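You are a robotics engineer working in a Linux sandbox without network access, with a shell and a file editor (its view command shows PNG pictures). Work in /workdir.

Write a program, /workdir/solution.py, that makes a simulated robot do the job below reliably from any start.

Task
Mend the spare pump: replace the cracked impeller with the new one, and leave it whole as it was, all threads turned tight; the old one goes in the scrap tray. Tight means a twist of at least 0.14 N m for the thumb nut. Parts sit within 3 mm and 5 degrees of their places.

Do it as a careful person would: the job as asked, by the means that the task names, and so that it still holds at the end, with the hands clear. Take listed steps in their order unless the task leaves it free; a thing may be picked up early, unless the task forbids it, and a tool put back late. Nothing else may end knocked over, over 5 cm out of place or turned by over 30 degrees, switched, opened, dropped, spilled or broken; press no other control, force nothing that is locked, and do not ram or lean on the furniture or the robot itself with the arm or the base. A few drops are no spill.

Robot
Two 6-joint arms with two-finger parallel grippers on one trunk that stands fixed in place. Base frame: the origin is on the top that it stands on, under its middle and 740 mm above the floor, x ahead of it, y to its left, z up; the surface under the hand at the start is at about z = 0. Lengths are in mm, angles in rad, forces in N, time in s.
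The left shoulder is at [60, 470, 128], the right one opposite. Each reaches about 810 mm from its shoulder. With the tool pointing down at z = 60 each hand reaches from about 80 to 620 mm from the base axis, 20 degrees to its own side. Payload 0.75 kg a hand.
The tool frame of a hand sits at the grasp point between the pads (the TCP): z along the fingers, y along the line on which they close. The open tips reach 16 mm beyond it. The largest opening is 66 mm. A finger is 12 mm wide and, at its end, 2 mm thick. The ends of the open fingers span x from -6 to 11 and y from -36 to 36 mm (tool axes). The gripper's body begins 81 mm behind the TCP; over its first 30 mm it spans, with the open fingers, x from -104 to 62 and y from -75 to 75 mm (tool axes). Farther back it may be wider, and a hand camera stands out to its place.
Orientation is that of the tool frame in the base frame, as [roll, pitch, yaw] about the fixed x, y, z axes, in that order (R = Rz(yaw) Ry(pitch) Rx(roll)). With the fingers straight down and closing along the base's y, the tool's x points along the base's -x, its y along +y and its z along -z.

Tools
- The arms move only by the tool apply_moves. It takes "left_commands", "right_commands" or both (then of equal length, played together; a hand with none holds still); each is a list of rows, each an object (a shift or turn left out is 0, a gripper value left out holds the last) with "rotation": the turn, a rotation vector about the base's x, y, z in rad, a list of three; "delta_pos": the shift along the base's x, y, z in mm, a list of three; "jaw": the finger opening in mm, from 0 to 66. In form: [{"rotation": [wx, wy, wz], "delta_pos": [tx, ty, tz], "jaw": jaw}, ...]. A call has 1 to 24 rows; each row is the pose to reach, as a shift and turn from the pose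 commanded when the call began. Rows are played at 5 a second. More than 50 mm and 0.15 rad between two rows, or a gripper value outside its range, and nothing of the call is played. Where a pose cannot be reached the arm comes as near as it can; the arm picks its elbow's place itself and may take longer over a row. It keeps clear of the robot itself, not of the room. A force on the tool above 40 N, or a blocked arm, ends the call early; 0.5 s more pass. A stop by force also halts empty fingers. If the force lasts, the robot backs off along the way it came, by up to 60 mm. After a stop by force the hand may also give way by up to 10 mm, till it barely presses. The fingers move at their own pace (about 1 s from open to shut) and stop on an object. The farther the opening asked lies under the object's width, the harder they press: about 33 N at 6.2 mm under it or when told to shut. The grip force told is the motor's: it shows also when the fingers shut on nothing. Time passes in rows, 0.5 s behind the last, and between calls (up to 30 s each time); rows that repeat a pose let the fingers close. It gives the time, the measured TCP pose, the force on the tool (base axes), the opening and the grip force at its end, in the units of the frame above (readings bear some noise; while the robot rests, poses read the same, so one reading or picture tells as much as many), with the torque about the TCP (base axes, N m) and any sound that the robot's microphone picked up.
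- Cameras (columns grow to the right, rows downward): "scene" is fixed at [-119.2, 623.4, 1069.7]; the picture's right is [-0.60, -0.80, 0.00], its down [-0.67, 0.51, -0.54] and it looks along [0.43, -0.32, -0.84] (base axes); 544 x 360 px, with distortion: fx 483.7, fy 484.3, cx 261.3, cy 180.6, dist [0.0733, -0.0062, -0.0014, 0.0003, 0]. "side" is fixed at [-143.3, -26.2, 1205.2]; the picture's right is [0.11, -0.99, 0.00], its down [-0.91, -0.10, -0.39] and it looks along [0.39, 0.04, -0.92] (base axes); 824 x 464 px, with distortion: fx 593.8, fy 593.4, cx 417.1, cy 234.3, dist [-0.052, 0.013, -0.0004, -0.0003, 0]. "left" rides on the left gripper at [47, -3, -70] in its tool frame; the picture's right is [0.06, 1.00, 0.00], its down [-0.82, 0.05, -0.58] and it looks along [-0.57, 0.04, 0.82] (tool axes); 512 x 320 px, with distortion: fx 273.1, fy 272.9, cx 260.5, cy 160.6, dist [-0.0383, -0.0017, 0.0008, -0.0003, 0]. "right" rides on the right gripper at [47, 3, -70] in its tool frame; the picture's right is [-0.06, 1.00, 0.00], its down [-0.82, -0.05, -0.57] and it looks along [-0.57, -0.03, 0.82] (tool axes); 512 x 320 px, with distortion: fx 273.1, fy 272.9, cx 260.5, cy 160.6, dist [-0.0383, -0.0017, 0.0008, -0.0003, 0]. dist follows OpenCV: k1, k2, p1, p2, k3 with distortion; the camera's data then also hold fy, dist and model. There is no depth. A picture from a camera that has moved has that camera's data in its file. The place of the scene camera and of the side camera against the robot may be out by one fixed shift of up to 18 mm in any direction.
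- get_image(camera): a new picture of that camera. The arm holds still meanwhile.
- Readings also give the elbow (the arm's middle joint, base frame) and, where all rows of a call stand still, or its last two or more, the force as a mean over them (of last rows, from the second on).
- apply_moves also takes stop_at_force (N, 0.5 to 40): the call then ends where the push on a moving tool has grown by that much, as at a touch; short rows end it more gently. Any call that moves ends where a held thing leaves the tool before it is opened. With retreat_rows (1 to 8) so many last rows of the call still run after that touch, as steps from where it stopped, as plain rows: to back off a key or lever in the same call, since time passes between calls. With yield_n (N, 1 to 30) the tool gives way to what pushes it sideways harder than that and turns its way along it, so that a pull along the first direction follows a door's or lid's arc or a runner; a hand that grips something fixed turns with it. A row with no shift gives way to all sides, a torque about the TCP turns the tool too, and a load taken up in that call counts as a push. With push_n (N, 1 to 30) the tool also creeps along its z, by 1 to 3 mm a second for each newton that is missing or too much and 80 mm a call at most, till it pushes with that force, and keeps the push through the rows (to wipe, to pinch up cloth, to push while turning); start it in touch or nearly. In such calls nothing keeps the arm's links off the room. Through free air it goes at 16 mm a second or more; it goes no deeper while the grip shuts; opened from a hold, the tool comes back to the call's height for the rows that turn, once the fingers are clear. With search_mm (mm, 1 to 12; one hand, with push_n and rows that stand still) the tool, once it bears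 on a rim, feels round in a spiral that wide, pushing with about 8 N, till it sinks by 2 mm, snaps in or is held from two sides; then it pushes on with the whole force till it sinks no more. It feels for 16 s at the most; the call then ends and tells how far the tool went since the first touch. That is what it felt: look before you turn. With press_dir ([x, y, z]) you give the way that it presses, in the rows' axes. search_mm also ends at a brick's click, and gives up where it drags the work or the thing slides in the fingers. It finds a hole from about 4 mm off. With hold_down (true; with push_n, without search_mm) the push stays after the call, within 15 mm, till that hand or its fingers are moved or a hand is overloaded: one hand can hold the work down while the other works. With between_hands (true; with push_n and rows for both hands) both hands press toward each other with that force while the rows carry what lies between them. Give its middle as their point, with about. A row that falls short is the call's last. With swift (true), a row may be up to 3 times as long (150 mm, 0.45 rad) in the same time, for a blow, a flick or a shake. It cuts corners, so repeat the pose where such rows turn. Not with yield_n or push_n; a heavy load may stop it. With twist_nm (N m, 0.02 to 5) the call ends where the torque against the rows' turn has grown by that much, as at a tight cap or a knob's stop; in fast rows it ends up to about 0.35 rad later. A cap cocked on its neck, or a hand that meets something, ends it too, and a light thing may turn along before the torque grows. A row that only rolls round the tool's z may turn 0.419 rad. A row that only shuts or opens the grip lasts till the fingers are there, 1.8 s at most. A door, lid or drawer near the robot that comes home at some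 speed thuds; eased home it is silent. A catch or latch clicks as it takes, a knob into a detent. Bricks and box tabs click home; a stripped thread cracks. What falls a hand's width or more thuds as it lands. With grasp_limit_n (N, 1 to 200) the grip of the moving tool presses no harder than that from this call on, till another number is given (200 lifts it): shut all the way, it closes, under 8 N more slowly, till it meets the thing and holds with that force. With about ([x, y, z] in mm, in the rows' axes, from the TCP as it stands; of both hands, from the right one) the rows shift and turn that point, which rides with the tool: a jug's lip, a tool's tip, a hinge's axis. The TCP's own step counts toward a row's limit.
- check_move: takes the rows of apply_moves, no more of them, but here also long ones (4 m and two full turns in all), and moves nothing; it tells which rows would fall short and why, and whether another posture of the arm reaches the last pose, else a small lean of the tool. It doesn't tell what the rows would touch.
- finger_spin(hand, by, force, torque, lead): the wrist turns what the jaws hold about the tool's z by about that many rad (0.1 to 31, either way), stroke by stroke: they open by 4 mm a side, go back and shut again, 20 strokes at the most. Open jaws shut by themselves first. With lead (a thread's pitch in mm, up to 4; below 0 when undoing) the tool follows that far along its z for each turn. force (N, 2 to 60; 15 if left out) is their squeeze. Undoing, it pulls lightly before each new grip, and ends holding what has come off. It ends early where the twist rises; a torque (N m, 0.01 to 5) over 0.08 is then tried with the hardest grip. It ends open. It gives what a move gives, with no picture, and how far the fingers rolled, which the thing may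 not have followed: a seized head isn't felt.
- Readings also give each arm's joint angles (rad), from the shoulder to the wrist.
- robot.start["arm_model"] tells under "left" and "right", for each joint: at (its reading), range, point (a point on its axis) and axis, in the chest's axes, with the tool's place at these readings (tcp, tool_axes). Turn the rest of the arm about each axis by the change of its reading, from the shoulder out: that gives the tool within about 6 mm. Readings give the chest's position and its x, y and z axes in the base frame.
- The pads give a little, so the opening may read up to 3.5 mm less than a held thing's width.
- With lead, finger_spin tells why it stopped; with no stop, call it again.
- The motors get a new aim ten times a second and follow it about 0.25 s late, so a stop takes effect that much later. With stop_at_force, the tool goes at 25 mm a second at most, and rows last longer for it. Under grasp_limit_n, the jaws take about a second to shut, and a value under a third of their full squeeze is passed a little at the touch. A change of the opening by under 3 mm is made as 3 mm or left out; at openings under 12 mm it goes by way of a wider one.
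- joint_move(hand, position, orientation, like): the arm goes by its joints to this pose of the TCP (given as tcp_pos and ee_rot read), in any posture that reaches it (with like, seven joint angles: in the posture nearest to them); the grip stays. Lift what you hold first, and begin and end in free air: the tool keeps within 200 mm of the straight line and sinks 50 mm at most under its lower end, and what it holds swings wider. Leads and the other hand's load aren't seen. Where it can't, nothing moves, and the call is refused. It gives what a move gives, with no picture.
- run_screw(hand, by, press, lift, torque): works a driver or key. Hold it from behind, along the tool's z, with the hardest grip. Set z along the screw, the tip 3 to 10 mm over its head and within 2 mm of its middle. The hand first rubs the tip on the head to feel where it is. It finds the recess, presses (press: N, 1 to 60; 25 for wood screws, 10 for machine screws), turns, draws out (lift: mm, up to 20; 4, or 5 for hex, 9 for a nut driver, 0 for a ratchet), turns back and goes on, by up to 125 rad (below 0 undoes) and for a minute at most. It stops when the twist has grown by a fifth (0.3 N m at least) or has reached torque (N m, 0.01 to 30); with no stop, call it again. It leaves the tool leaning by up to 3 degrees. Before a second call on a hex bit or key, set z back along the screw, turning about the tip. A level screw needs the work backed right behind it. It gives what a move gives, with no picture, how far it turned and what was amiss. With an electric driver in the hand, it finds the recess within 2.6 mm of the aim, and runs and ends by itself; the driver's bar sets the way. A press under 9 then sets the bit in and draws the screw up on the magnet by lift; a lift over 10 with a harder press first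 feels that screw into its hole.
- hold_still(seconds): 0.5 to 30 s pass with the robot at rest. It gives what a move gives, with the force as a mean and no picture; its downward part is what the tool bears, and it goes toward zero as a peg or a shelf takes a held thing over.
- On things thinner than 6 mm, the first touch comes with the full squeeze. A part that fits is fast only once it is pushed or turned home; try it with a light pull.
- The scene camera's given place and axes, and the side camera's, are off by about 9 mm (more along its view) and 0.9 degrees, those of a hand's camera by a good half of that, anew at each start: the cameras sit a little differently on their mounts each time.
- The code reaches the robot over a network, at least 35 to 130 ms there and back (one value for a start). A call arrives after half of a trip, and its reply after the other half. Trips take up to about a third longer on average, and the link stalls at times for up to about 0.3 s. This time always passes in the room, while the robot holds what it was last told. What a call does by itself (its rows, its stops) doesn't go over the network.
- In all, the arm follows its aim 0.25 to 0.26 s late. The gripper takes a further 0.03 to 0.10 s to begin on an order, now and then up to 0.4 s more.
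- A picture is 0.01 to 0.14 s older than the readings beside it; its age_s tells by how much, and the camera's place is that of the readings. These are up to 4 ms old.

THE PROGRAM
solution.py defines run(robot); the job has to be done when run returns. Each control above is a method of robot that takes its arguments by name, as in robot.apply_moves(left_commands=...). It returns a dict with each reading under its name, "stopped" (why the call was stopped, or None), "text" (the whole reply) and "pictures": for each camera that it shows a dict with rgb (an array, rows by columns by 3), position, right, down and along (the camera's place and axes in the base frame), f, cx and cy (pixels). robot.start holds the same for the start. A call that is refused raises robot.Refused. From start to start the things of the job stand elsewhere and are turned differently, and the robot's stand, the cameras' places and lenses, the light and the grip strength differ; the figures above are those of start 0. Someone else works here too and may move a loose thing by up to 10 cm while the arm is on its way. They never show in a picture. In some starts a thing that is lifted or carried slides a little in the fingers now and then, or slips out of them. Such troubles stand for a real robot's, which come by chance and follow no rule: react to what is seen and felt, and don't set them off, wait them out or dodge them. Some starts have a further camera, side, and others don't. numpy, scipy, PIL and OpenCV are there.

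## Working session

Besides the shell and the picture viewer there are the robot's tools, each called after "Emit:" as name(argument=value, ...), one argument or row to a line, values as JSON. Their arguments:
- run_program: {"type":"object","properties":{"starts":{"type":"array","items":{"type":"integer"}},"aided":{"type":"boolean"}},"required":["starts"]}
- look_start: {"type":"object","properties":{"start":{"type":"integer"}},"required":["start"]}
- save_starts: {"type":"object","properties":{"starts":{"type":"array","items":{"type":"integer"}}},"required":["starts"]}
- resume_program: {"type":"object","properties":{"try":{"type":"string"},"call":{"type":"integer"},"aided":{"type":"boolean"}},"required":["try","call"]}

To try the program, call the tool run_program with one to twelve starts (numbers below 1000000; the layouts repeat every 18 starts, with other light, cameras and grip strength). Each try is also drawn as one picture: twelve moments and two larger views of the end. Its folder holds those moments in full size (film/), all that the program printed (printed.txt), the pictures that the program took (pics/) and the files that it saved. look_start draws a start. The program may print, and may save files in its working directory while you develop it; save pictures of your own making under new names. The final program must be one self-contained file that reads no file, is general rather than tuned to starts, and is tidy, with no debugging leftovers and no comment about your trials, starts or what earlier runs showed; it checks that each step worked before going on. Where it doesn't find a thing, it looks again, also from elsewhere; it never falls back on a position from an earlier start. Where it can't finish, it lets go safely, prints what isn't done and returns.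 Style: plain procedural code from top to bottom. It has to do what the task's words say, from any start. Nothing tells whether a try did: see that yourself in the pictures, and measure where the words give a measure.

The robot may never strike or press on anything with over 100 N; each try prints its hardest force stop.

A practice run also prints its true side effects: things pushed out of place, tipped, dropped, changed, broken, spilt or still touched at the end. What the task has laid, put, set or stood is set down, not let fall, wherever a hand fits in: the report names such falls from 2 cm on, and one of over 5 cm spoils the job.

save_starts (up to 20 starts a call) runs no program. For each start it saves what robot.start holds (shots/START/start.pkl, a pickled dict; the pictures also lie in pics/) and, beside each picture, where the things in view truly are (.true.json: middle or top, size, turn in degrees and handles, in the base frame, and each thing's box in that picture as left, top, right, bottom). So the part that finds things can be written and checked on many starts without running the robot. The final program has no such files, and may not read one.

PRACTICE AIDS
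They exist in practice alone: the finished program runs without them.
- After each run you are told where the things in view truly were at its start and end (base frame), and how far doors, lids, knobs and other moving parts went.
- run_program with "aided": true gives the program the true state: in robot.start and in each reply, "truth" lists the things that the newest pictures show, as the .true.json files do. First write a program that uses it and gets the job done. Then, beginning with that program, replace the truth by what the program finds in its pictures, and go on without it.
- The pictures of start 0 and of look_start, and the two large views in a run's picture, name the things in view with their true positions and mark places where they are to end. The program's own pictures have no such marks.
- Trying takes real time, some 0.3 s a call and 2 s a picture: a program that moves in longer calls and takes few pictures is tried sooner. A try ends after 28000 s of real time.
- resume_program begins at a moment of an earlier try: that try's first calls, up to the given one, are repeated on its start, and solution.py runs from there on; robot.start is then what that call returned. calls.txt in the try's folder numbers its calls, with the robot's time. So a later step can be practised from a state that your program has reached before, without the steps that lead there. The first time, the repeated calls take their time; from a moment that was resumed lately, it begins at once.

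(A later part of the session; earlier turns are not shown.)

```bash
cd /workdir && cat src/50_calib.py src/60_table.py
```

```text
# ---------------------------------------------------------------- calibration

def calibrate_mount(views, stated):
    """Where the camera sits on the hand, from the outline of the fingers in its pictures."""
    def finger_edges(view, mount):
        points, normals = [], []
        for side in (-1, 1):
            corners = finger_corners(view.opening, side)
            for start, end, count in zip(corners, corners[1:], (24, 1, 8, 24)):
                points.append(start + (np.arange(count)[:, None] + 1) / (count + 1) * (end - start))
                way = np.diff(project(view, apply(inv(mount), [start, end])), axis=0)[0]
                normals.append(np.tile(side * np.array([-way[1], way[0]]) / norm(way), (count, 1)))
        return apply(inv(mount), np.vstack(points)), np.vstack(normals)

    across = np.arange(-12, 12.1, 1.0)
    moves = np.stack(np.meshgrid(across, across, 2 * across), -1).reshape(-1, 3)
    score = 0
    for view in views:
        points, normals = finger_edges(view, stated)
        uv = project(view, points - moves[:, None])
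        bright = cv2.GaussianBlur(view.colour[..., 0], (0, 0), 1.5)
        score = score + np.clip(sample(bright, uv + 2 * normals) - sample(bright, uv - 2 * normals), -0.5, 0.5).mean(1)
    six = np.r_[0, 0, 0, moves[score.argmax()]]
    for reach in (6, 3, 2):
        seen = []
        for view in views:
            points, normals = finger_edges(view, stated @ nudge(six))
            steps = np.arange(-reach - 1, reach + 1.01, 0.25)
            line = project(view, points)[:, None] + normals[:, None] * steps[:, None]
            profile = np.exp(sample(view.colour[..., 0], line))
            rise = profile[:, 8:] - profile[:, :-8]
            edge = line[np.arange(len(line)), rise.argmax(1) + 4]
            seen.append((view, edge, normals, (rise.max(1) > 15) & (sample(view.blind, edge, 1) < 0.1)))

        def gaps(six):
            mount = stated @ nudge(six)
            return np.concatenate([six[:3] / 0.01] + [
                ((project(view, finger_edges(view, mount)[0]) - edge) * normals).sum(1)[good]
                for view, edge, normals, good in seen])

        fit = least_squares(gaps, six, loss="cauchy", f_scale=reach / 4, x_scale=[0.01] * 3 + [1] * 3)
        six = fit.x
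    if np.mean(np.abs(fit.fun) < 1) < 0.7:
        raise Failed("the hand camera does not show the fingers clearly")
    return stated @ nudge(six)


def calibrate_arm():
    """Fit the joints' offsets and the pump's place to all sightings of the pump so far."""
    def gaps(values):
        pump = shift(*values[6:8]) @ spin(values[8])
        out = [values[:6] / [0.02, 0.02, 0.02, 0.06, 0.06, 0.06]]
        for joints, camera in S.sightings:
            error = difference(pump @ camera @ shift(z=100), arm(joints + values[:6])[0] @ S.mount @ shift(z=100))
            out.append(error / ([0.004] * 3 + [0.8] * 3))
        return np.concatenate(out)

    fit = least_squares(gaps, np.r_[S.offsets, S.pump[:2, 3], heading(S.pump)], loss="soft_l1",
                        x_scale=[0.01] * 6 + [1, 1, 0.01])
    S.offsets, S.pump, S.correction = fit.x[:6], shift(*fit.x[6:8]) @ spin(fit.x[8]), frame()
    return fit.fun[6:].reshape(-1, 6)


def fit_pump(view, pose, turn_slack, shift_slack, reach, others=()):
    """Fit the pump to a picture; the slacks are taken about a point at the housing's top."""
    pivot = shift(z=120)
    shape = placed(pump_shape(), inv(pivot))
    start = slide_onto_edges(view, shape, pose @ pivot, reach, others)
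    reaches = (10, 8, 6, 4, 3, 2) if reach > 15 else (5, 3, 2)
    found, share = fit_shape(view, shape, start, [turn_slack] * 3 + [shift_slack] * 3, others, reaches, pose @ pivot)
    return found @ inv(pivot), share


def rings(radii, heights, count=24):
    angle = np.arange(count) * 2 * np.pi / count
    return np.array([(r * np.cos(a), r * np.sin(a), z) for r in radii for z in heights for a in angle])


def pump_candidates(view):
    """Places where a picture has a white body on a dark disc amid wood, with scores, the best first."""
    bright, warm = view.colour[..., 0], view.colour[..., 1]
    wood_bright, wood_warm = np.median(view.colour[(warm > 0.45) & (warm < 1.0)], 0)[:2]
    plain = np.clip((wood_warm - warm - 0.05) / 0.25, 0, 1)
    light = np.clip((bright - wood_bright + 0.65) / 0.3, 0, 1)
    maps = [(plain * light).astype(np.float32), (plain * (1 - light)).astype(np.float32), (1 - plain).astype(np.float32)]
    surfaces = [np.vstack([rings((20, 30), (123,)), rings((36,), (95, 110))]),
                np.vstack([rings((44, 52), (84,)), rings((58,), (79,))]), rings((78, 95), (18,))]
    scored = []
    for x in np.arange(0, 600, 80.0):
        for y in np.arange(-400, 700, 80.0):
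            patch = np.stack(np.meshgrid(x + np.arange(0, 80, 4.0), y + np.arange(0, 80, 4.0), [0.0]), -1).reshape(-1, 3)
            score = 1
            for image, points in zip(maps, surfaces):
                points = points[~hidden(points, view.pose[:3, 3] - patch.mean(0), pump_shape())]
                uv = pixels(view, patch[:, None] + points)
                clear = 1 - sample(view.blind, uv, 1)
                score = score * (sample(image, uv) * clear).sum(1) / np.maximum(clear.sum(1), 0.7 * len(points) + 1)
            scored.append((score.max(), patch[score.argmax()]))
    best = []
    for score, place in sorted(scored, key=lambda entry: -entry[0]):
        if score > 0.2 and all(norm(place - other) > 60 for _, other in best):
            best.append((score, place))
    return best[:3]


def recognise_pump(view):
    """The pump's pose in a picture whose camera pose is known only roughly, or None."""
    best, best_share = None, 0.62
    for _, place in pump_candidates(view):
        sight = place + [0, 0, 110] - view.pose[:3, 3]
        trials = [shift(*(place + sight / norm(sight) * along)) @ spin(yaw)
                  for along in (0, -18, 18) for yaw in np.arange(0, 2 * np.pi, np.pi / 12)]
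        rough = [fit_shape(view, placed(pump_shape(), shift(z=-110)), pose @ shift(z=110), [0.1] * 3 + [20] * 3,
                           reaches=(10, 6, 3)) for pose in trials]
        for pose, _ in sorted(rough, key=lambda trial: -trial[1])[:4]:
            pose, share = fit_pump(view, pose @ shift(z=-110), 0.1, 20, 16)
            if share > best_share and pose[2, 2] > 0.97 and abs(apply(pose, [0, 0, 110])[2] - 110) < 45:
                best, best_share = pose, share
        if best is not None:
            break
    return best


def viewpoint(target, yaw, height):
    """A pose of the hand from which the target shows just ahead of the fingertips."""
    back = 0.36 * (height + 70 - target[2]) - 47
    return hand_down([target[0] - back * np.cos(yaw), target[1] - back * np.sin(yaw), height], yaw)


def find_pump(start):
    """Find the pump with the fixed cameras, then with the hand's, and calibrate on it."""
    stated = inv(hand()) @ make_view(start["pictures"]["left"]).pose
    fixed = [make_view(start["pictures"][name]) for name in ("side", "scene") if name in start["pictures"]]
    guesses = [guess for view in fixed for guess in pump_candidates(view)]
    places = [place for _, place in sorted(guesses, key=lambda guess: -guess[0])[:2]]
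    places += [np.array([x, y, 0.0]) for x in (200, 330) for y in (130, 280, -20)]
    high = max(hand()[2, 3], 310)
    for place in places:
        goal = viewpoint(place + [0, 0, 100], outward(place) + 0.6, high)
        if joints_for(goal) is None or norm(goal[:2, 3]) < 150:
            continue
        go(goal)
        if S.mount is None:
            set_jaw(30)
            narrow = look()
            set_jaw(66)
            S.mount = calibrate_mount([make_finger_view(start), narrow, look()], stated)
        view = look()
        pose = recognise_pump(view)
        if pose is not None:
            break
    else:
        raise Failed("the pump was not found")
    S.pump = shift(*apply(pose, [0, 0, 110])[:2]) @ spin(heading(pose))
    S.sightings = [(view.joints, inv(pose) @ view.pose)]
    calibrate_arm()
    views = [view]
    for turn_by, height in ((1.5, 290), (2.6, 240), (0.0, 210), (-1.2, 290), (-2.5, 240)):
        centre = apply(S.pump, [0, 0, 100])
        go(viewpoint(centre, outward(centre) + turn_by, height))
        views.append(look())
        pose, share = fit_pump(views[-1], S.pump, 0.03, 8, 24)
        if share > 0.62:
            S.sightings.append((S.joints, inv(pose) @ views[-1].pose))
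            calibrate_arm()
    if len(S.sightings) < 4:
        raise Failed("the pump does not show clearly enough to calibrate on")
    return [aim_view(view) for view in views]


def make_finger_view(start):
    view = make_view(start["pictures"]["left"])
    view.opening = start["left_opening"]
    return view


def sight_pump():
    """Look at the pump and correct the hand's pose by it. Returns the picture."""
    view = look()
    for reach in (6, 20):
        pose, share = fit_pump(view, S.pump, 0.004, 2.0, reach, held_shape())
        if share > 0.55:
            S.correction = S.at_pump = S.pump @ inv(pose) @ S.correction
            return aim_view(view)
    raise Failed("the pump does not show where it was")


def begin(robot):
    """Set up the state, and take the right hand out of the way."""
    start = robot.start
    S.robot, S.model, S.chest = robot, start["arm_model"]["left"], start["chest position"]
    S.shoulder = np.array(S.model["point"][0][:2])
    S.limits = np.array(S.model["range"])[JOINTS] + [0.1, -0.1]
    S.offsets, S.correction, S.at_pump, S.mount, S.held = np.zeros(6), frame(), frame(), None, None
    S.seats, S.places, S.tray, S.idle = {name: item.seat for name, item in PARTS.items()}, {}, None, []
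    S.fitted = {name: seat for name, seat in S.seats.items() if name != "new impeller"}
    read(start)
    S.sag, S.aim = SAG, S.joints + SAG
    away = np.array([260, -470, 325]) - start["right_tcp_pos"]
    if away[1] < -50:
        read(robot.apply_moves(right_commands=[{"delta_pos": (away * k / 16).tolist()} for k in range(1, 17)]))



# ---------------------------------------------------------------- the table

TWISTS = np.linspace(-2.7, 2.7, 13)
CELL = 4.0
TABLE = np.stack(np.meshgrid(np.arange(-120, 640, CELL), np.arange(-400, 720, CELL), 0, indexing="ij"), -1)[:, :, 0]


def from_above(views, height=0.0):
    """Brightness, warmth and green of a level plane, as the median of the views (nan: not seen)."""
    points = (TABLE + [0, 0, height]).reshape(-1, 3)
    layers = []
    for view in views:
        uv = pixels(view, points)
        unseen = sample(view.blind, uv, 1) > 0.1
        unseen[~unseen] = hidden(points[~unseen], view.pose[:3, 3], placed(pump_shape(), S.pump) + view.held)
        layers.append(np.ma.array(sample(view.colour, uv), mask=np.tile(unseen[:, None], 3)))
    return np.ma.median(np.ma.stack(layers), 0).filled(np.nan).T.reshape((3,) + TABLE.shape[:2])


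def survey(views):
    """Map the bare wood, and the tall things as posts (x, y, radius, height)."""
    bright, warm, green = from_above(views)
    typical = (warm > 0.45) & (green > 0)
    light, warmer = bright > np.median(bright[typical]) - 0.55, warm - np.median(warm[typical])
    pale = light & (warmer < -0.32) & (TABLE[..., 0] > 150) & (norm(TABLE - S.pump[:3, 3], axis=2) > 85)
    blobs = ndimage.label(ndimage.binary_opening(pale, iterations=1))[0]
    pale = np.maximum.accumulate((blobs > 0) & (np.bincount(blobs.ravel())[blobs] > 300))
    wood = ndimage.median_filter(light & (warmer > -0.42) & (green > -0.05) & ~pale, 3)
    S.room = CELL * ndimage.distance_transform_edt(np.pad(wood, 1))[1:-1, 1:-1]
    # The leaflet stands on its front edge and leans back, away from the robot.
    foot = TABLE[pale & ~ndimage.binary_erosion(pale)][::2]
    S.posts = [(x + 0.5 * height - 20, y, 0, height) for x, y, _ in foot for height in (40, 110, 190, 270)]
    S.posts += [(0, 0, 46, 110), (0, 0, 18, 600), (*S.shoulder, 105, 40), (*S.shoulder, 65, 200)]


def posts(without=None):
    """Everything that stands on the table."""
    pump = [(0, 0, 58, DECK), (0, 0, 26, 120)] + [(x, y, 34, 18) for x in (-48, 0, 48) for y in (-48, 0, 48)]
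    pump += [(*stud_pose(index)[:2, 3], 11 if "housing" in S.fitted else 3, 140) for index in range(3)]
    if "housing" in S.fitted:
        pump += [(0, 0, 36, 152), (-53, 0, 15, 113)]
    loose = [(*pose[:2, 3], PARTS[name].radius, PARTS[name].height) for name, pose in S.places.items() if name != without]
    tray = [(*apply(S.tray, [x, y, 0])[:2], 28, 28) for x in (-42, 0, 42) for y in (-27, 27) if S.tray is not None]
    return np.array(S.posts + [(*apply(S.pump, [x, y, 0])[:2], r, h) for x, y, r, h in pump] + loose + tray)


def clearance(position, twist, around, slant=0.0):
    """How far the hand, pointing down or slanting, stays from the posts around it."""
    ahead, aside = ((around[:, :2] - position[:2]) @ turn([0, 0, outward(position) + twist])[:2, :2]).T
    least = 200.0
    for rise, back, front, half in HAND_BOXES:
        side = np.array([(x, z) for x in (back, front) for z in (rise, rise + 50)]) @ turn([0, 0, -slant])[:2, :2]
        out = np.array([np.maximum(side[:, 0].min() - ahead, ahead - side[:, 0].max()), np.abs(aside) - half])
        gaps = norm(np.maximum(out, 0), axis=0) + np.minimum(out.max(0), 0) - around[:, 2]
        least = np.min(gaps[around[:, 3] > position[2] + side[:, 1].min() - 4], initial=least)
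    return least


def best_twist(position, twists, around, slant=0.0, back=0.0):
    """The twist with the most room for the hand at a position, or this far back from it, and on the way there.

    Returns the twist and that room.
    """
    rooms = []
    for twist in twists:
        pose = hand_at(position, twist) @ shift(back)
        way = [pose[:3, 3], *np.linspace([*pose[:2, 3], 185], [*S.pump[:2, 3], 185], 5)]
        room = min(25, *[clearance(point, twist_of(pose), around) for point in way])
        if slant:
            fits = all(joints_for(shift(z=rise) @ slanted(pose, slant)) is not None for rise in (-10, 60))
            fits = fits and norm(position[:2] - S.shoulder) > 270
            room = min(room, clearance(position, twist, around, slant) if fits else -99)
        rooms.append(room)
    best = np.argmax(rooms - 1.5 * np.abs(np.array(twists) - twist_of(hand())))
    return twists[best], rooms[best]


def free_spot(name, slant=0.0):
    """A pose of the hand for setting a part down on bare wood, near the pump and clear of everything."""
    item, around = PARTS[name], posts(name)
    for margin, back, band in ((15, 0, 150), (12, -60, 170), (5, -70, 180)):
        spots = TABLE[::3, ::3][S.room[::3, ::3] > item.radius + margin]
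        spots = spots[np.abs(norm(spots[:, :2] - S.shoulder, axis=1) - 360) < band]
        spots = spots[(spots[:, 0] > back) & (spots[:, 1] < 480)]
        gaps = (norm(spots[:, None, :2] - around[:, :2], axis=2) - around[:, 2]).min(1) - item.radius
        worth = np.minimum(gaps, 50 if name == "housing" else 42) - 0.2 * norm(spots - S.pump[:3, 3], axis=1)
        for index in np.argsort(-worth):
            position = spots[index] + [0, 0, item.grip]
            if gaps[index] > margin:
                twist, room = best_twist(position, TWISTS, around, slant)
                if room > margin + 3:
                    return hand_at(position, twist)
    raise Failed(f"there is no free place for the {name}")


def patches(colour, inside, least):
    """Places where a colour (+1; other colours -1, not seen 0) fills an outline and ends there, the best first."""
    rim = ndimage.binary_dilation(inside, iterations=5) & ~ndimage.binary_dilation(inside, iterations=2)
    score = sum(sign * cv2.filter2D(colour.astype(np.float32), -1, mask / mask.sum(), borderType=cv2.BORDER_CONSTANT)
                for sign, mask in ((0.5, inside), (-0.5, rim)))
    peaks = (score == ndimage.maximum_filter(score, 9)) & (score > least)
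    return sorted(zip(score[peaks], map(tuple, TABLE[peaks])), reverse=True)


def tray_in(views):
    """The pose of the red tray, or None."""
    green = from_above(views, 22)[2]
    red = np.nan_to_num(np.clip((-0.07 - green) / 0.05, -1, 1))
    x, y = np.mgrid[-26:27, -26:27] * CELL
    found = []
    for yaw in np.arange(0, np.pi, np.pi / 18):
        inside = (np.abs(x * np.cos(yaw) + y * np.sin(yaw)) < 65) & (np.abs(y * np.cos(yaw) - x * np.sin(yaw)) < 50)
        found += [(score, place, yaw) for score, place in patches(red, inside, 0.65)]
    if not found:
        return None
    _, place, yaw = max(found)
    return shift(*place) @ spin(yaw)


def blue_patches(views):
    warm = from_above(views, 8)[1]
    disc = np.hypot(*np.mgrid[-12:13, -12:13] * CELL) < 24
    return [place for _, place in patches(np.nan_to_num(np.clip((-0.05 - warm) / 0.1, -1, 1)), disc, 0.55)]
```

```bash
cd /workdir && cat src/70_steps.py
```

```text
# ---------------------------------------------------------------- handling a part

def travel(goal, jaw=None):
    """Go up over everything, across and down to a pose. The wrist turns only where it has room."""
    height = OVER_ALL + (PARTS[S.held].grip if S.held else TIP)
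    start, now, twist = hand()[:3, 3], twist_of(hand()), twist_of(goal)

    def go_above(place, twist):
        go(leaned(hand_at([*place[:2], max(height, place[2])], np.clip(twist, -2.75, 2.75))))

    if norm(goal[:2, 3] - start[:2]) > 15 or abs(twist - now) > 0.4:
        if start[2] < height - 8:
            go_above(start, now)
        if abs(twist - now) > 0.4:
            if min(clearance(hand()[:3, 3], between, np.array(S.posts)) for between in np.linspace(now, twist, 30)) < 15:
                go_above(S.pump[:3, 3], now)
            if roll(now - twist):
                raise Failed("the hand met something as it turned")
        if goal[2, 3] < height - 8:
            go_above(goal[:3, 3], twist)
    go(goal, jaw=jaw)


def over(name, pose, twist, gap=6.0):
    """The hand over a standing part, with a gap between the part's top and the fingertips."""
    return hand_at(pose[:3, 3] + [0, 0, PARTS[name].height + gap + TIP], twist)


def grasp(name):
    """Shut the fingers. Returns whether they hold something as wide as the part."""
    S.width = set_jaw(0)
    return abs(S.width - PARTS[name].width) < 2.5


def release(name):
    S.held = None
    set_jaw(PARTS[name].jaw)


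def back_off(name):
    """Open the fingers and draw them up off a part."""
    S.held = None
    slacken()
    release(name)
    climb(PARTS[name].height - PARTS[name].grip + TIP + 16)


def close_on(name, pose, twist):
    """Come down round a standing part and grip it. Returns whether that worked."""
    line_up(over(name, pose, twist))
    if lower_to(pose[2, 3] + PARTS[name].grip) and grasp(name):
        S.held, S.grip = name, inv(hand()) @ pose
        S.grip[1, 3] = 0
        return True
    back_off(name)
    return False


def fit_grip(view):
    """Measure how the held part sits between the pads."""
    pads = shift(z=10)
    shape = placed(PARTS[S.held].shape, inv(pads) @ S.grip)
    best, least = hand() @ pads, 0.5
    for slide in (0, 4, -4, 8):
        pose, share = fit_shape(view, shape, hand() @ pads @ shift(z=slide), [0.01, 0.04, 0.08, 2.0, 0.4, 1.5],
                                reaches=(10, 6, 4, 3, 2))
        if share > least:
            best, least = pose, share + 0.1
    S.grip = inv(hand()) @ best @ inv(pads) @ S.grip


def height_over(level):
    """How far the held part's underside is above a level."""
    return (hand() @ S.grip)[2, 3] - level


def feel_down(level):
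    """Lower the held part in short steps till it bears on something. Returns how far above the level it then is."""
    free = np.clip(S.reply["left_force"][2], 2, 4)
    for _ in range(25):
        if climb(-np.clip(0.5 * height_over(level), 2.5, 5), 1.5) or S.reply["left_force"][2] > free + 4.5:
            break
        if height_over(level) < -12:
            break
    return height_over(level)


# ---------------------------------------------------------------- parts on the table

def tilt_of(pose):
    return np.arccos(np.clip(pose[2, 2], -1, 1))


def middle_of(name, pose):
    """The point of the table under a part."""
    return apply(pose, [0, 0, PARTS[name].middle if tilt_of(pose) > 0.5 else 0]) * [1, 1, 0]


def slide_on_table(view, shape, pose, reach, others):
    """The pose moved over the table to where the shape's outline meets the most contrast."""
    moved, eye = slide_onto_edges(view, shape, pose, reach, others), view.pose[:3, 3]
    moved[:3, 3] = eye + (moved[:3, 3] - eye) * (pose[2, 3] - eye[2]) / (moved[2, 3] - eye[2])
    return moved


def showing(view, name, pose, share):
    """How well a part shows in a pose: the share of its edges that are seen, or nothing where its colours are wrong."""
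    def colour(points):
        uv = pixels(view, points)
        seen = sample(view.blind, uv, 1) < 0.1
        return np.median(sample(view.colour, uv)[seen], 0) if seen.mean() > 0.25 else np.full(3, np.nan)

    item = PARTS[name]
    if "impeller" in name:
        blue = colour(apply(pose, rings([18], [3])))[1] < -0.05
        return share * (blue == (name == "new impeller"))
    if name == "housing":
        # Its three bosses look much alike, so the outlet has to be as pale as the top.
        outlet = colour(apply(pose, [(-x, y, 27) for x in (48, 52, 56) for y in (-3, 0, 3)]))
        return share * (not np.any(np.abs(outlet - colour(apply(pose, rings([28], [39])))) > [0.45, 0.2, 0.2]))
    # The small parts may have faint edges on the wood, but they are yellower than anything round them,
    # and their holes are dark.
    inside, outside = (colour(apply(pose, [0, 0, item.middle]) + rings([k * item.radius], [0])) for k in (0.55, 1.8))
    eye = apply(inv(pose), view.pose[:3, 3])
    end, hole = (item.height - 1 + item.bored, item.bored) if eye[2] > 0 else (0, True)
    centre, face = (colour(apply(pose, rings([radius], [end]))) for radius in (1, 5.5))
    wrong = abs(eye[2]) > 0.35 * norm(eye) and (centre[0] < face[0] - 0.25) != hole
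    return (share + 0.2 - 0.3 * wrong) * (inside[2] > max(outside[2] + 0.06, 0.13))


def fit_resting(view, name, poses, reach):
    """Fit a part that rests near one of these poses. Returns its pose and how well it shows."""
    item, others, trials = PARTS[name], placed(pump_shape(), S.pump), []
    for pose in poses:
        spot = shift(*middle_of(name, pose))
        shape = placed(item.lying if 0.5 < tilt_of(pose) < 2.5 else item.shape, inv(spot) @ pose)
        for start in (spot, slide_on_table(view, shape, spot, reach, others)):
            moved, share = fit_shape(view, shape, start, [0.005, 0.005, 0.3, 5, 5, 0.2], others)
            found = moved @ inv(spot) @ pose
            trials.append((found, showing(view, name, found, share)))
    return max(trials, key=lambda trial: trial[1])


def ways_to_rest(name, place, turns):
    """The poses in which a part may rest at a place."""
    item, here = PARTS[name], shift(*place[:2], 4 if in_tray(place) else 0)
    count = max(turns // item.symmetry, 1)
    poses = [here @ spin(2 * np.pi / item.symmetry * k / count) for k in range(count)]
    for tilt, height in item.tilts:
        lying = shift(z=height) @ frame(turn([0, tilt, 0])) @ shift(z=-item.middle)
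        poses += [here @ spin(2 * np.pi * k / (turns // 2)) @ lying for k in range(turns // 2 if tilt < 3 else 1)]
    return poses


def likely_places(view, name, near, radius):
    """Places round a point where a picture shows the outline of a part, the best first."""
    taken = [(*middle_of(other, pose)[:2], 12) for other, pose in S.places.items() if other not in (name, *S.fitted)]
    taken.append((*S.pump[:2, 3], 75))
    spots = TABLE[::9, ::9][(norm(TABLE[::9, ::9, :2] - near[:2], axis=2) < radius)]
    found = []
    for spot in spots[sample(view.blind, pixels(view, spots), 1) < 0.1]:
        pose, share = fit_resting(view, name, ways_to_rest(name, spot, 6), 24 * view.focal[0] / norm(spot - view.pose[:3, 3]))
        found.append((share, middle_of(name, pose)))
    places = []
    for share, place in sorted(found, key=lambda entry: -entry[0]):
        if share > 0.45 and all(norm(place[:2] - [x, y]) > gap for x, y, gap in taken):
            places.append(place)
            taken.append((*place[:2], 15))
    return places


def look_over(name, place):
    """Look at a place from close above, with all of the part in view. Returns whether it is there, and notes its pose."""
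    back = PARTS[name].radius - 8
    for gap in (70 + 0.4 * back, 25):
        position = over(name, shift(*place), 0, gap)[:3, 3]
        twist, room = best_twist(position, TWISTS, posts(name), back=back)
        if room < 0 or norm(place[:2] - S.shoulder) > 680:
            return False
        travel(leaned(hand_at(position, twist) @ shift(back)), 66 if gap > 50 else PARTS[name].jaw)
        pose, share = fit_resting(look(), name, ways_to_rest(name, place, 24), 20)
        if share < 0.6:
            return False
        S.places[name], place = pose, middle_of(name, pose)
        if not PARTS[name].tilts:
            break
    return True


def locate(name):
    """Find a part on the table: where it was last, or else from higher up and from several sides."""
    S.correction, last = frame(), middle_of(name, S.places[name])
    if look_over(name, last):
        return
    for centre, height, radius in ((last, 215, 150), (S.pump[:3, 3], 290, 330)):
        for twist in (0.0, 2.1, -2.1):
            eye = viewpoint(centre, outward(centre) + twist, height)
            if clearance(eye[:3, 3], twist, np.array(S.posts)) > 15:
                travel(leaned(eye), 66)
                if any(look_over(name, place) for place in likely_places(look(), name, centre, radius)[:2]):
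                    return
    raise Failed(f"the {name} was not found")


def twists_for(name, pose):
    """The twists of the wrist with which a standing part may be gripped."""
    if PARTS[name].symmetry > 4:
        return TWISTS
    if name == "housing":
        low, high = sweep(name)
        twists = heading(inv(S.pump) @ pose) + outward(S.pump[:3, 3]) + np.linspace(low + 0.2, high - 0.2, 13)
    else:
        twists = heading(pose) + np.arange(4) * np.pi / 2
    return [twist for twist in wrap(twists - outward(pose[:3, 3])) if abs(twist) < 2.75]


def set_down(goal):
    """Bring the held part over a pose of the hand and lower it. Returns whether it came to bear there."""
    level = (goal @ S.grip)[2, 3]
    travel(shift(z=34) @ goal)
    go(shift(z=10) @ goal, 10)
    return feel_down(level) < 6


def turn_over(name):
    """Turn a fallen part toward upright: grip it aslant and put it down with the fingers slanting the other way.

    Where there is no room for that, it is only carried to a place with room.
    """
    pose, ways = S.places[name], []
    position = middle_of(name, pose) + [0, 0, 20.3]
    part = min(tilt_of(pose) / (SLANTS[0] - SLANTS[1]), 1)
    for slant, other in (SLANTS, SLANTS[::-1]):
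        along = np.arctan2(-slant * pose[1, 2], -slant * pose[0, 2]) - outward(position)
        twists = TWISTS if tilt_of(pose) > 2.5 else [np.clip(wrap(along), -2.75, 2.75)]
        twist, room = best_twist(position, twists, posts(name), part * slant)
        ways.append((room if room > 8 else -99, twist, part * slant, part * other, part * other))
        twist, room = best_twist(position, twists, posts(name))
        ways.append((room - 50, twist, 0, 0, slant))
    _, twist, slant, other, room_for = max(ways)
    travel(shift(z=35) @ slanted(hand_at(position, twist), slant), PARTS[name].jaw + 5)
    seen, share = fit_resting(look(), name, [pose], 16)
    pose = seen if share > 0.5 else pose
    goal = slanted(hand_at(middle_of(name, pose) + [0, 0, 20.3], twist), slant)
    line_up(shift(z=25) @ goal, 10, 1.0)
    lower_to(goal[2, 3] + 1)
    if grasp(name):
        S.held, S.grip = name, inv(hand()) @ pose
        climb(30)
        spot = free_spot(name, room_for)
        set_down(slanted(shift(z=20.3 - spot[2, 3]) @ spot, other))
        S.places[name] = hand() @ S.grip
    back_off(name)
    climb(15)


def fetch(name):
    """Pick a part up from the table; after a miss, with the hand turned another way."""
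    missed = []
    for _ in range(8):
        locate(name)
        pose = S.places[name]
        if tilt_of(pose) > 0.5:
            turn_over(name)
            continue
        twists = twists_for(name, pose)
        twists = [twist for twist in twists if all(abs(twist - other) > 0.5 for other in missed[-3:])] or twists
        twist, room = best_twist(apply(pose, [0, 0, PARTS[name].grip]), twists, posts(name))
        if room < -12:
            raise Failed(f"there is no room to grip the {name}")
        travel(over(name, pose, twist, 12), PARTS[name].jaw)
        pose, share = fit_resting(look(), name, [pose], 10)
        if share > 0.55 and close_on(name, pose, twist):
            del S.places[name]
            climb(25)
            return
        missed.append(twist)
    raise Failed(f"the {name} could not be picked up")


def park():
    """Set the held part down on a free place."""
    name, S.correction = S.held, frame()
    for _ in range(4):
        spot = free_spot(name)
        if set_down(shift(*spot[:2, 3]) @ spin(heading(spot @ S.grip)) @ inv(S.grip)):
            break
        S.posts.append((*spot[:2, 3], 20, 20))
    else:
        raise Failed(f"the {name} could not be set down")
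    pose = hand() @ S.grip
    S.places[name] = shift(*pose[:2, 3]) @ spin(heading(pose))
    back_off(name)
    pose, share = fit_resting(look(), name, [S.places[name]], 12)
    if share > 0.55:
        S.places[name] = pose


def in_tray(place):
    return S.tray is not None and np.all(np.abs(apply(inv(S.tray), place)[:2]) < [50, 35])


def find_tray():
    """Find the tray anew, from over its last place and then from over the pump."""
    S.correction, views = frame(), []
    for centre in [S.pump[:3, 3]] if S.tray is None else [(S.tray[:3, 3] + S.pump[:3, 3]) / 2, S.pump[:3, 3]]:
        for twist in (twist_of(hand()), 2.4, 0.8, -0.8, -2.4):
            position = centre + [0, 0, 250]
            if clearance(position, twist, np.array(S.posts)) > 15:
                travel(leaned(hand_at(position, np.clip(twist, -2.7, 2.7))))
                views.append(look())
                tray = tray_in(views)
                if tray is not None:
                    S.tray = tray
                    return
    raise Failed("the scrap tray was not found")


def scrap():
    """Set the held impeller down in the tray, and see where it lies."""
    name = S.held
    find_tray()
    toward = apply(inv(S.tray), [*S.shoulder, 0])
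    place = apply(S.tray, [*np.clip(toward[:2] / 20, [-20, -6], [20, 6]), 4 + PARTS[name].grip])
    goal = leaned(hand_at(place, best_twist(place, TWISTS, posts())[0]))
    travel(leaned(shift(z=45) @ goal))
    go(leaned(shift(z=18) @ goal), 10)
    if feel_down(4) > 14:
        raise Failed("the old impeller met something over the tray")
    pose = hand() @ S.grip
    S.places[name] = shift(*pose[:2, 3], 4) @ spin(heading(pose))
    slacken()
    release(name)
    go(leaned(shift(z=60) @ goal), 10)
    pose, share = fit_resting(look(), name, ways_to_rest(name, pose[:3, 3], 24), 15)
    if share > 0.5:
        S.places[name] = pose
    find_tray()


# ---------------------------------------------------------------- parts on the pump

def seat_of(name):
    return S.pump @ S.seats[name]


def sweep(name):
    """The widest range of twists through which the hand can turn as it holds a part on its seat."""
    twists = np.linspace(-2.7, 2.7, 55)
    position = apply(seat_of(name), [0, 0, PARTS[name].grip])
    runs = ndimage.label([clearance(position, twist, np.array(S.posts)) > 12 for twist in twists])[0]
    if not runs.any():
        raise Failed(f"there is no room to turn the {name}")
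    free = twists[runs == 1 + np.bincount(runs)[1:].argmax()]
    return free[0], free[-1]


def on_seat(name):
    """Look at a part's place on the pump. Returns how far over its seat it sits, or None if it is not there."""
    item, view, others = PARTS[name], sight_pump(), placed(pump_shape(name), S.pump)
    # Upright first; a part that is only just on may sit askew.
    for tilt, aside, highest, reach in ((0.005, 0.2, item.rest + 5, 6), (0.1, 1.0, item.entry + 3, 14)):
        trials = [fit_shape(view, item.shape, seat_of(name) @ shift(z=rise), [tilt, tilt, 0.1, aside, aside, 4], others,
                            np.geomspace(reach, 2, reach // 4 + 3)) for rise in np.arange(0, highest, 3)]
        pose, share = max(trials, key=lambda trial: trial[1])
        if showing(view, name, pose, share) > 0.55:
            rise = pose[2, 3] - seat_of(name)[2, 3]
            S.fitted[name] = shift(z=rise) @ S.seats[name]
            return rise
    S.fitted.pop(name, None)
    return None


def grip_on_pump(name, twist):
    """Grip a part that sits on the pump."""
    S.correction, pose = S.at_pump, S.pump @ S.fitted[name]
    for _ in range(3):
        travel(over(name, pose, twist, 10), PARTS[name].jaw)
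        sight_pump()
        if close_on(name, pose, twist):
            return
    raise Failed(f"the {name} could not be gripped")


def comes_off():
    """Pull the held nut straight up, lightly. Returns whether it followed."""
    slacken()
    start = hand()[2, 3]
    stopped = climb(14, 1.5, stop_at_force=15)
    return not stopped and hand()[2, 3] - start > 4.5 and S.reply["left_force"][2] > -10


def stroke(name, twist, **options):
    """Turn a gripped nut along its thread to this twist of the wrist. Returns why it was stopped, or None."""
    before, S.held = twist_of(hand()), None
    height = hand()[2, 3] + PITCH * (twist - before) / (2 * np.pi)
    stopped = roll(before - twist, hand_at([*seat_of(name)[:2, 3], height], 0), **options)
    rise = S.fitted[name][2, 3] - NUT_SEAT + PITCH * (twist_of(hand()) - before) / (2 * np.pi)
    S.fitted[name] = shift(z=np.clip(rise, 0, THREAD)) @ S.seats[name]
    return stopped


def regrip(name, twist):
    """Let go of a nut, turn the wrist back and grip it anew."""
    release(name)
    goal = hand_at(apply(S.pump @ S.fitted[name], [0, 0, PARTS[name].grip]), 0)
    if not roll(twist_of(hand()) - twist, goal):
        S.sag = np.clip((S.sag + S.aim - S.joints) / 2, -0.025, 0.025)
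        error = hand()[:3, 3] - goal[:3, 3]
        if norm(error[:2]) < 3.5 and abs(error[2]) < 4.5 and grasp(name):
            return
    back_off(name)
    grip_on_pump(name, twist)


def unscrew(name):
    """Turn a nut off its stud."""
    low, high = sweep(name)
    grip_on_pump(name, low)
    for _ in range(int(14 * 2 * np.pi / (high - low))):
        stroke(name, high)
        if S.fitted[name][2, 3] > NUT_SEAT + THREAD - 0.3:
            S.held, S.grip = name, inv(hand_down([0, 0, hand()[2, 3] - (S.pump @ S.fitted[name])[2, 3]], 0))
            if comes_off():
                del S.fitted[name]
                climb(25)
                return fit_grip(look())
            slacken()
        regrip(name, low)
    raise Failed(f"the {name} does not come off")


def note_shaft():
    """Take the turn of the square shaft from the vanes of the old impeller."""
    name, S.correction = "old impeller", S.at_pump
    for twist in (twist_of(hand()), 0.9, 0):
        travel(over(name, seat_of(name), twist, 20))
        view = sight_pump()
        pose, share = max((fit_shape(view, PARTS[name].shape, seat_of(name) @ spin(yaw), [0.005, 0.005, 0.3, 0.5, 0.5, 0.5])
                           for yaw in np.arange(6) * np.pi / 12), key=lambda trial: trial[1])
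        if share > 0.5:
            seat = S.seats[name] @ spin(heading(inv(seat_of(name)) @ pose))
            S.seats[name] = S.seats["new impeller"] = S.fitted[name] = seat
            return
    raise Failed("the old impeller does not show on the shaft")


def shaft_twist(name):
    """The twist with which to work on the pump's axis; on an impeller the fingers come down over two vanes."""
    twists = twists_for(name, seat_of(name)) if "impeller" in name else [0.9]
    return min(twists, key=lambda twist: abs(twist - 0.9))


def pull_off(name):
    """Lift the housing off its studs, or pull the cap or the impeller off the shaft."""
    item = PARTS[name]
    if name == "old impeller":
        note_shaft()
    grip_on_pump(name, shaft_twist(name))
    for _ in range(8):
        rise = height_over(seat_of(name)[2, 3])
        if rise > item.entry + 6:
            del S.fitted[name]
            return fit_grip(look())
        climb(max(item.entry + 12 - rise, 15), 3, stop_at_force=20 if name == "housing" else 38)
    raise Failed(f"the {name} does not come off")


def over_seat(name, twist, height):
    """The pose of the hand, nearest to this twist, in which the held part is so high over its seat."""
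    symmetry = PARTS[name].symmetry
    poses = [seat_of(name) @ spin(2 * np.pi * k / symmetry) @ shift(z=height) @ inv(S.grip) for k in range(symmetry)]
    return min(poses, key=lambda pose: abs(twist_of(pose) - twist))


def wiggle():
    """Circle and twist the held part a little under a light push, so that it slips off an edge it has caught on."""
    rows = []
    for part in np.arange(1, 25) / 24:
        size, angle = min(1, 4 * part, 6 * (1 - part)), 2 * np.pi * part
        rows.append({"delta_pos": [3.5 * size * np.cos(3 * angle), 3.5 * size * np.sin(3 * angle), 0],
                     "rotation": [0, 0, 0.04 * size * np.sin(2 * angle)]})
    command(rows, push_n=3)


def sink(name):
    """Lower the held part onto its seat. Returns how far it stays over the place where a light push should leave it."""
    level = seat_of(name)[2, 3] + PARTS[name].rest
    if feel_down(level) > 0.8:
        fit_grip(look())
    return height_over(level)


def insert(name, twist, search=False):
    """Bring the held part onto its studs or shaft, as far as a light push takes it."""
    item, seat, S.correction = PARTS[name], seat_of(name)[:3, 3], S.at_pump
    for _ in range(4):
        travel(over_seat(name, twist, item.entry + 14))
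        for _ in range(2):
            fit_grip(look() if name == "housing" else sight_pump())
            line_up(over_seat(name, twist, item.entry + 7), item.grip, 0.4)
        gap = sink(name)
        for _ in range(3 if name == "housing" else 1):
            if search or gap > 0.8:
                wiggle() if name == "housing" else command([{}] * 4, push_n=min(item.push, 15), search_mm=4)
                gap = sink(name)
        if gap < 1.8 and norm((hand() @ S.grip)[:2, 3] - seat[:2]) < 4 + 0.1 * item.radius:
            S.fitted[name] = shift(z=max(gap + item.rest, 0)) @ S.seats[name]
            return
        climb(item.entry + 14 - height_over(seat[2]), 4, stop_at_force=25)
    raise Failed(f"the {name} does not go on")


def press(force):
    """Push the held part down in short steps, giving way sideways, till it bears this force."""
    for _ in range(40):
        x, y, z = S.reply["left_force"]
        if z > force or move(shift(0.15 * x, 0.15 * y, -np.clip((force - z) / 4, 1, 4)) @ hand(), 2):
            return


def push_on(name):
    """Put the impeller, the cap or the housing on the pump. Returns whether it shows to be home."""
    if name in S.fitted:
        grip_on_pump(name, shaft_twist(name))
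        press(1.3 * PARTS[name].push)
    else:
        fetch(name)
        insert(name, shaft_twist(name))
        press(PARTS[name].push)
    S.fitted[name] = S.seats[name]
    back_off(name)
    rise = on_seat(name)
    if rise is None:
        find_again(name)
    return rise is not None and rise < 1.5


def start_thread(name):
    """Put a nut on its stud and turn it till it no longer lifts off."""
    (low, high), rise = sweep(name), THREAD
    if name in S.fitted:
        rise = min(S.fitted[name][2, 3] - NUT_SEAT, THREAD)
        grip_on_pump(name, high)
        feel_down(NUT_SEAT + rise)
    else:
        fetch(name)
        insert(name, high - 0.06)
    for _ in range(4):
        roll(twist_of(hand()) - low, twist_nm=0.15)
        if not comes_off():
            S.fitted[name] = shift(z=max(rise - PITCH * (high - low) / (2 * np.pi), 0)) @ S.seats[name]
            return back_off(name)
        del S.fitted[name]
        rise = THREAD
        insert(name, high - 0.06, search=True)
    raise Failed(f"the {name} does not take the thread")


def twist_felt():
    return S.reply["left_ft_torque"][2]


def turn_left(name):
    """How far a nut is reckoned to have to turn till it is less than a turn over its seat."""
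    return (S.fitted[name][2, 3] - NUT_SEAT - 0.6) * 2 * np.pi / PITCH


def run_down(name):
    """Spin a nut down in whole strokes, till it is near its seat or the twist rises."""
    low, high = sweep(name)
    grip_on_pump(name, high)
    while not stroke(name, max(low, high - turn_left(name)), twist_nm=0.22):
        S.idle.append(twist_felt())
        if turn_left(name) < 0.5:
            break
        regrip(name, high)
    back_off(name)


def tighten(name):
    """Turn a nut in short steps. Returns whether the twist, less the wrist's own friction, came well over the mark."""
    low, high = sweep(name)
    grip_on_pump(name, high)
    idle, felt, strained = max(np.median(S.idle or [0]), 0), [0, 0, 0], 0
    while twist_of(hand()) > low + 0.25 and np.mean(felt[-3:]) < TIGHT and strained < 16 and S.opening > S.width - 1.2:
        stroke(name, twist_of(hand()) - (0.2 if felt[-1] < 0.06 else 0.06 if felt[-1] < 0.16 else 0.02))
        felt.append(twist_felt() - idle)
        strained += felt[-1] > 0.12
    back_off(name)
    return np.mean(felt[-3:]) >= TIGHT or (strained == 16 and np.mean(felt[-8:]) > 0.165)


def screw_on(name):
    """Put a nut on its stud, run it down and turn it tight. Returns whether it shows to be home."""
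    start_thread(name)
    for _ in range(8):
        if turn_left(name) > 2:
            run_down(name)
        if tighten(name):
            break
    else:
        raise Failed(f"the {name} does not turn tight")
    rise = on_seat(name)
    if rise is None or rise > 2:
        raise Failed(f"the {name} is tight but not down on the housing")
    return True


# ---------------------------------------------------------------- the job

def find_again(name):
    """See where a part that has left the fingers came to rest: on its seat or on the table."""
    lost = hand() @ S.grip
    S.fitted.pop(name, None)
    back_off(name)
    if norm(lost[:2, 3] - seat_of(name)[:2, 3]) > 15 or on_seat(name) is None:
        S.places[name] = shift(*lost[:2, 3])
        locate(name)


def take_off(name):
    """Take a part off the pump and set it down. Returns whether it is where it belongs."""
    if name in S.fitted:
        unscrew(name) if name in NUTS else pull_off(name)
        scrap() if name == "old impeller" else park()
    elif name == "old impeller" and not in_tray(S.places[name][:3, 3]):
        fetch(name)
        scrap()
    return name != "old impeller" or in_tray(S.places[name][:3, 3])


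def let_go():
    """Get the hand empty and clear: set down what it carries, open it on what is fitted, or find what it has lost."""
    if S.held and has_slipped():
        find_again(S.held)
    elif S.held and S.held not in S.fitted:
        climb(20, stop_at_force=25)
        park()
    else:
        back_off(S.held or NUTS[0])


def see_through(step, name):
    """Do a step till it has worked, beginning afresh where the part slips or anything else goes wrong."""
    setbacks = 0
    for attempt in range(10):
        try:
            if attempt:
                let_go()
            if step(name):
                return
        except Failed as trouble:
            setbacks += not isinstance(trouble, Slipped)
            if setbacks == 3:
                raise
    raise Failed(f"the {name} does not end up where it belongs")


def look_round():
    """Find the pump, the tray and the new impeller, and keep a place free for the housing."""
    views = find_pump(S.robot.start)
    survey(views)
    S.tray = tray_in(views)
    if S.tray is None:
        find_tray()
    blue = blue_patches(views)
    S.places["new impeller"] = shift(*blue[0]) if blue else S.pump
    if not blue:
        locate("new impeller")
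    S.places["housing"] = shift(*free_spot("housing")[:2, 3])


def withdraw():
    """Take the hand up and back to where it started."""
    S.correction = frame()
    travel(leaned(hand_at(S.pump[:3, 3] + [0, 0, 300], 0)))
    go(leaned(hand_at(S.robot.start["left_tcp_pos"], 0)))


def run(robot):
    steps = [(take_off, name, f"take the {name} off") for name in (*NUTS, "housing", "cap")]
    steps += [(take_off, "old impeller", "put the old impeller in the scrap tray")]
    steps += [(push_on, name, f"put the {name} on") for name in ("new impeller", "cap", "housing")]
    steps += [(screw_on, name, f"turn the {name} tight") for name in NUTS]
    try:
        begin(robot)
        look_round()
        while steps:
            see_through(*steps[0][:2])
            steps.pop(0)
        print("Done: the new impeller is in, the pump is closed and tight, and the old impeller is in the tray.")
        withdraw()
    except (Failed, robot.Refused) as trouble:
        print(f"Stopped: {trouble}. Not done: {'; '.join(text for _, _, text in steps) or 'withdraw the hand'}.")
        try:
            let_go()
            climb(40, stop_at_force=20)
        except (Failed, robot.Refused) as trouble:
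            print(f"The hand could not get clear: {trouble}.")
```

```bash
cd /workdir && cat src/dev.py src/x0.py src/x1.py src/x3.py build.sh; ls runs | tail -20; cat tools/sum.py; cat tools/tr.sh; cat tools/ed.py
```

```text
# ================================================================ DEV
import pickle, time as _time, os, traceback
np.set_printoptions(precision=2, suppress=True, linewidth=200)
DEV=SimpleNamespace(n=0,calls=0,log=[],truth={},verbose=True)
_say=print
def print(*a,**k):
    with open('trace.txt','a') as f: _say(*a,**k,file=f)
class Spy:
    def __init__(s,robot): s._r=robot; s.start=robot.start; s.Refused=robot.Refused
    def __getattr__(s,name):
        f=getattr(s._r,name)
        def g(**kw):
            r=f(**kw); DEV.calls+=1
            if name=='get_image': DEV.pic=r['pictures'][kw['camera']]
            if r.get('truth') is not None: DEV.truth=r['truth']
            extra=[l for l in r['text'].split('\n') if not l.startswith(('time:','left_','right_','chest','taken','left joints allow'))]
            extra=[l for l in extra if 'changed by as much as was asked' not in l and not l.startswith('stops so far')]
            if extra: print('   #%d'%DEV.calls,name,'|',' / '.join(extra))
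            return r
        return g
def truth(*names):
    for t in DEV.truth:
        if any(n in t['name'] for n in names): print('   TRUE',t['name'],t.get('centre'),'yaw',t['yaw'],'tilt',t.get('tilt'),t.get('foot_top_z'))
def status(tag=''):
    h=hand(); r=S.reply
    print('   #%d t%.0f'%(DEV.calls,r['time']),tag,'hand',apply(inv(S.pump),h[:3,3]),'lean',np.degrees(h[:2,2]),'yaw%.1f'%np.degrees(hand_yaw(h)),'F',r['left_force'],'Tz',r['left_ft_torque'][2],'jaw',r['left_opening'],'lead',difference(true_pose(S.aim),h)[3:].round(1))
def state(): return {k:v for k,v in vars(S).items() if k not in('robot',)}
def checkpoint(name):
    pickle.dump((state(),DEV.calls),open('ck_%s.pkl'%name,'wb')); print('CK',name,end=' ')
def restore(robot,path):
    st,DEV.calls=pickle.load(open(path,'rb')); vars(S).update(st); S.robot=Spy(robot)
    if 'left_opening' in robot.start: read(robot.start)
    if 'aim' not in st: S.aim=S.joints+SAG; S.sag=SAG; S.fallen=set()
_look=look
def look():
    v=_look(); v.call=DEV.calls
    DEV.log.append(dict(call=DEV.calls,pic=DEV.pic,state=pickle.loads(pickle.dumps({k:x for k,x in state().items() if k not in('reply','sightings','model','room','views','posts')})),fits=[],truth=DEV.truth))
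    return v
_fit_shape=fit_shape
def fit_shape(view,shape,pose,slack,others=(),reaches=(6,4,3,2),prior=None):
    p,q=_fit_shape(view,shape,pose,slack,others,reaches,prior)
    if DEV.log and getattr(view,'call',None)==DEV.log[-1]['call'] and reaches[-1]<=2:
        DEV.log[-1]['fits'].append((q,edges_in_view(view,shape,p,others)[1].astype(np.float32),inv(view.pose)@p))
    return p,q
_fit_pump=fit_pump
def fit_pump(view,pose,*a,**k):
    p,q=_fit_pump(view,pose,*a,**k); d=difference(p@shift(z=120),pose@shift(z=120))
    if DEV.verbose: print('   #%d pump fit %.2f'%(DEV.calls,q),np.degrees(d[:3]),d[3:])
    return p,q
def finish():
    pickle.dump(DEV.log,open('log.pkl','wb'))
def guarded(f):
    def run(robot):
        DEV.log=[]; DEV.calls=0
        try: f(robot)
        except Exception as e: print(traceback.format_exc()); _say('EXC at',DEV.calls,repr(e))
        finish()
    return run
def _trace(name,show=lambda r:'',ck=False):
    f=globals()[name]
    def g(*a,**k):
        if ck:
            checkpoint('%d'%DEV.calls); print('==',name,*[x for x in a if isinstance(x,str)],S.held or '')
            if name=='find_again': print('SLIP',a[0],'at',(hand()@S.grip)[:3,3],'rel',(inv(S.pump)@hand()@S.grip)[:2,3])
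        r=f(*a,**k)
        if not ck: status('%s%s %s'%(name,tuple(np.round(x,2).item() for x in a if isinstance(x,(int,float))),show(r)))
        return r
    globals()[name]=g
for _n in ('unscrew','park','pull_off','scrap','push_on','screw_on','tighten','find_again','turn_over','let_go'): _trace(_n,ck=True)
for _n in ('line_up','roll'): _trace(_n,lambda r:r or '')
for _n in ('lower_to','grasp','feel_down','comes_off'): _trace(_n,lambda r:np.round(float(r),1))
def _quiet(name,show):
    f=globals()[name]
    def g(*a,**k):
        r=f(*a,**k)
        if not DEV.mute: print('   #%d'%DEV.calls,name,*show(r,*a))
        return r
    globals()[name]=g
_quiet('fit_grip',lambda r,v:('share %.2f'%max(f[0] for f in DEV.log[-1]['fits'][-4:]) if DEV.log[-1]['fits'] else 'none',S.grip[:3,3],'tilt',np.degrees(S.grip[:2,2]),'yaw %.1f'%np.degrees(heading(inv(S.grip)))))
_quiet('fit_resting',lambda r,v,n,p,*a:(n,'share %.2f'%r[1],r[0][:3,3],'moved',middle_of(n,r[0])-middle_of(n,p[0]),'tilt %.0f yaw %.1f'%(np.degrees(tilt_of(r[0])),np.degrees(heading(r[0])))))
_quiet('on_seat',lambda r,n:(n,'rise',r,'shares',np.array([f[0] for f in DEV.log[-1]['fits']])))
_quiet('tray_in',lambda r,v:(len(v),None if r is None else (r[:2,3],'%.0f'%np.degrees(heading(r)))))

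DEV.mute=False
_lp=likely_places
def likely_places(*a):
    DEV.mute=True; r=_lp(*a); DEV.mute=False; print('   likely',a[1],[p[:2] for p in r[:4]]); return r
_fi=Failed.__init__
def _finit(s,*a):
    _fi(s,*a)
    if not isinstance(s,Slipped): print('   #%d FAILED'%DEV.calls,*a,'<-',' '.join(f.name for f in traceback.extract_stack()[-7:-1] if f.name!='g'))
Failed.__init__=_finit
_run=run
@guarded
def run(robot):
    _run(Spy(robot))
@guarded
def run(robot):
    restore(robot,CK)
    DEV.verbose=False
    rng=np.random.default_rng(SEED); S.correction=frame()
    alive=['cap']+NUTS
    for k in range(ROUNDS):
        name='cap' if k%4>1 and 'cap' in alive else [n for n in alive if n!='cap'][0]
        try:
            fetch(name); print('GOT',name)
            spot=free_spot(name,0.7); travel(shift(z=40)@spot)
            g=slanted(shift(z=rng.uniform(15,70))@spot,rng.choice([0.7,-0.6]))
            if joints_for(g) is not None: move(g)
            print('TOSS',k,name); find_again(name)
        except Failed as e:
            print('drop',name,e); alive.remove(name); let_go()
            if alive in([],['cap']): break
#!/bin/bash
# usage: build.sh [experiment file]
cd /workdir
if [ -z "$1" ]; then cat src/[0-9]*.py > solution.py; else cat src/[0-9]*.py src/dev.py src/x0.py $1 > solution.py; fi
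cat src/[0-9]*.py > tools/lib.py
python3 -m py_compile solution.py
042_start5
042_start6
042_start7
043_start10
044_start10
045_start0
045_start1
045_start11
045_start13
045_start14
045_start15
045_start16
045_start2
045_start3
045_start9
046_start16
047_start13
048_start13
049_start13
050_start13
import sys,re,glob
for d in sorted(sum([glob.glob(f'/workdir/runs/{a}*') for a in sys.argv[1:]],[]),key=lambda d:(d.split('/')[-1][:3],int(d.split('start')[-1]))):
    L=open(d+'/trace.txt').read().split('\n'); out=[]; tz=None; cur=''
    for l in L:
        m=re.match(r'CK (\d+) == (\w+) ?(.*)',l)
        if m:
            cur=m.group(2)
            if cur=='tighten': tz=[]; out.append(tz)
            else: tz=None
            if cur in('turn_over','let_go'): out.append(cur+m.group(1))
        elif 'roll(' in l and tz is not None and 'jaw 1' in l or (tz is not None and 'roll(' in l and 'jaw 20' in l): tz.append(int(round(100*float(re.search(r'Tz (\S+)',l).group(1)))))
        elif l.startswith('SLIP'): out.append(re.sub(r'\s+',' ',l)[:70]+' after '+prev)
        elif 'passed its limit' in l: out.append('FORCE '+l.split()[0]+' '+cur+' '+re.search(r'at \d+ N',l).group(0))
        elif 'went since' in l: out.append('search'+l.split()[0]+re.search(r'\[.*?\]',l).group(0).replace(' ',''))
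        elif 'heard' in l and not re.search('heard: (pop|snap)',l): out.append(l.strip()[:60])
        elif 'on_seat' in l:
            r=l.split('rise ')[1].split()[0]; out.append('r%.1f'%float(r) if r!='None' else 'rNONE'+l.split()[0])
        elif 'likely' in l: out.append('WIDE')
        elif re.search(r'(grasp\(\)|lower_to\(.*?\)) 0.0',l): out.append('MISS'+l.split()[0])
        elif 'FAILED' in l or 'Error' in l or 'Refused' in l or l.startswith(('Stopped','The hand')): out.append(l.strip()[:150])
        elif l.startswith('Done'): out.append('DONE')
        if m and cur!='find_again': prev=cur+m.group(1)
    print(d.split('/')[-1],' '.join(('T%d'%len(o)+str(o[-4:]).replace(' ','')) if isinstance(o,list) else o for o in out))
#!/bin/bash
# tr.sh RUN from to
awk -v a=$2 -v b=$3 '{ if (match($0,/(#|CK )[0-9]+/)) { s=substr($0,RSTART,RLENGTH); gsub(/[^0-9]/,"",s); n=s+0 } if (n>=a && n<=b) print }' /workdir/runs/$1/trace.txt | grep -v "| stops so far: [0-9]*, the hardest at [0-9]* N$" | sed 's/  */ /g' | cut -c1-${4:-190}
def sub(path, old, new):
    path='/workdir/src/'+{1:'10_head',2:'20_vision',3:'30_shapes',4:'40_arm',5:'50_calib',6:'60_table',7:'70_steps',0:'x0'}[path]+'.py'
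    s=open(path).read(); assert s.count(old)==1,(path,old,s.count(old)); open(path,'w').write(s.replace(old,new))
```

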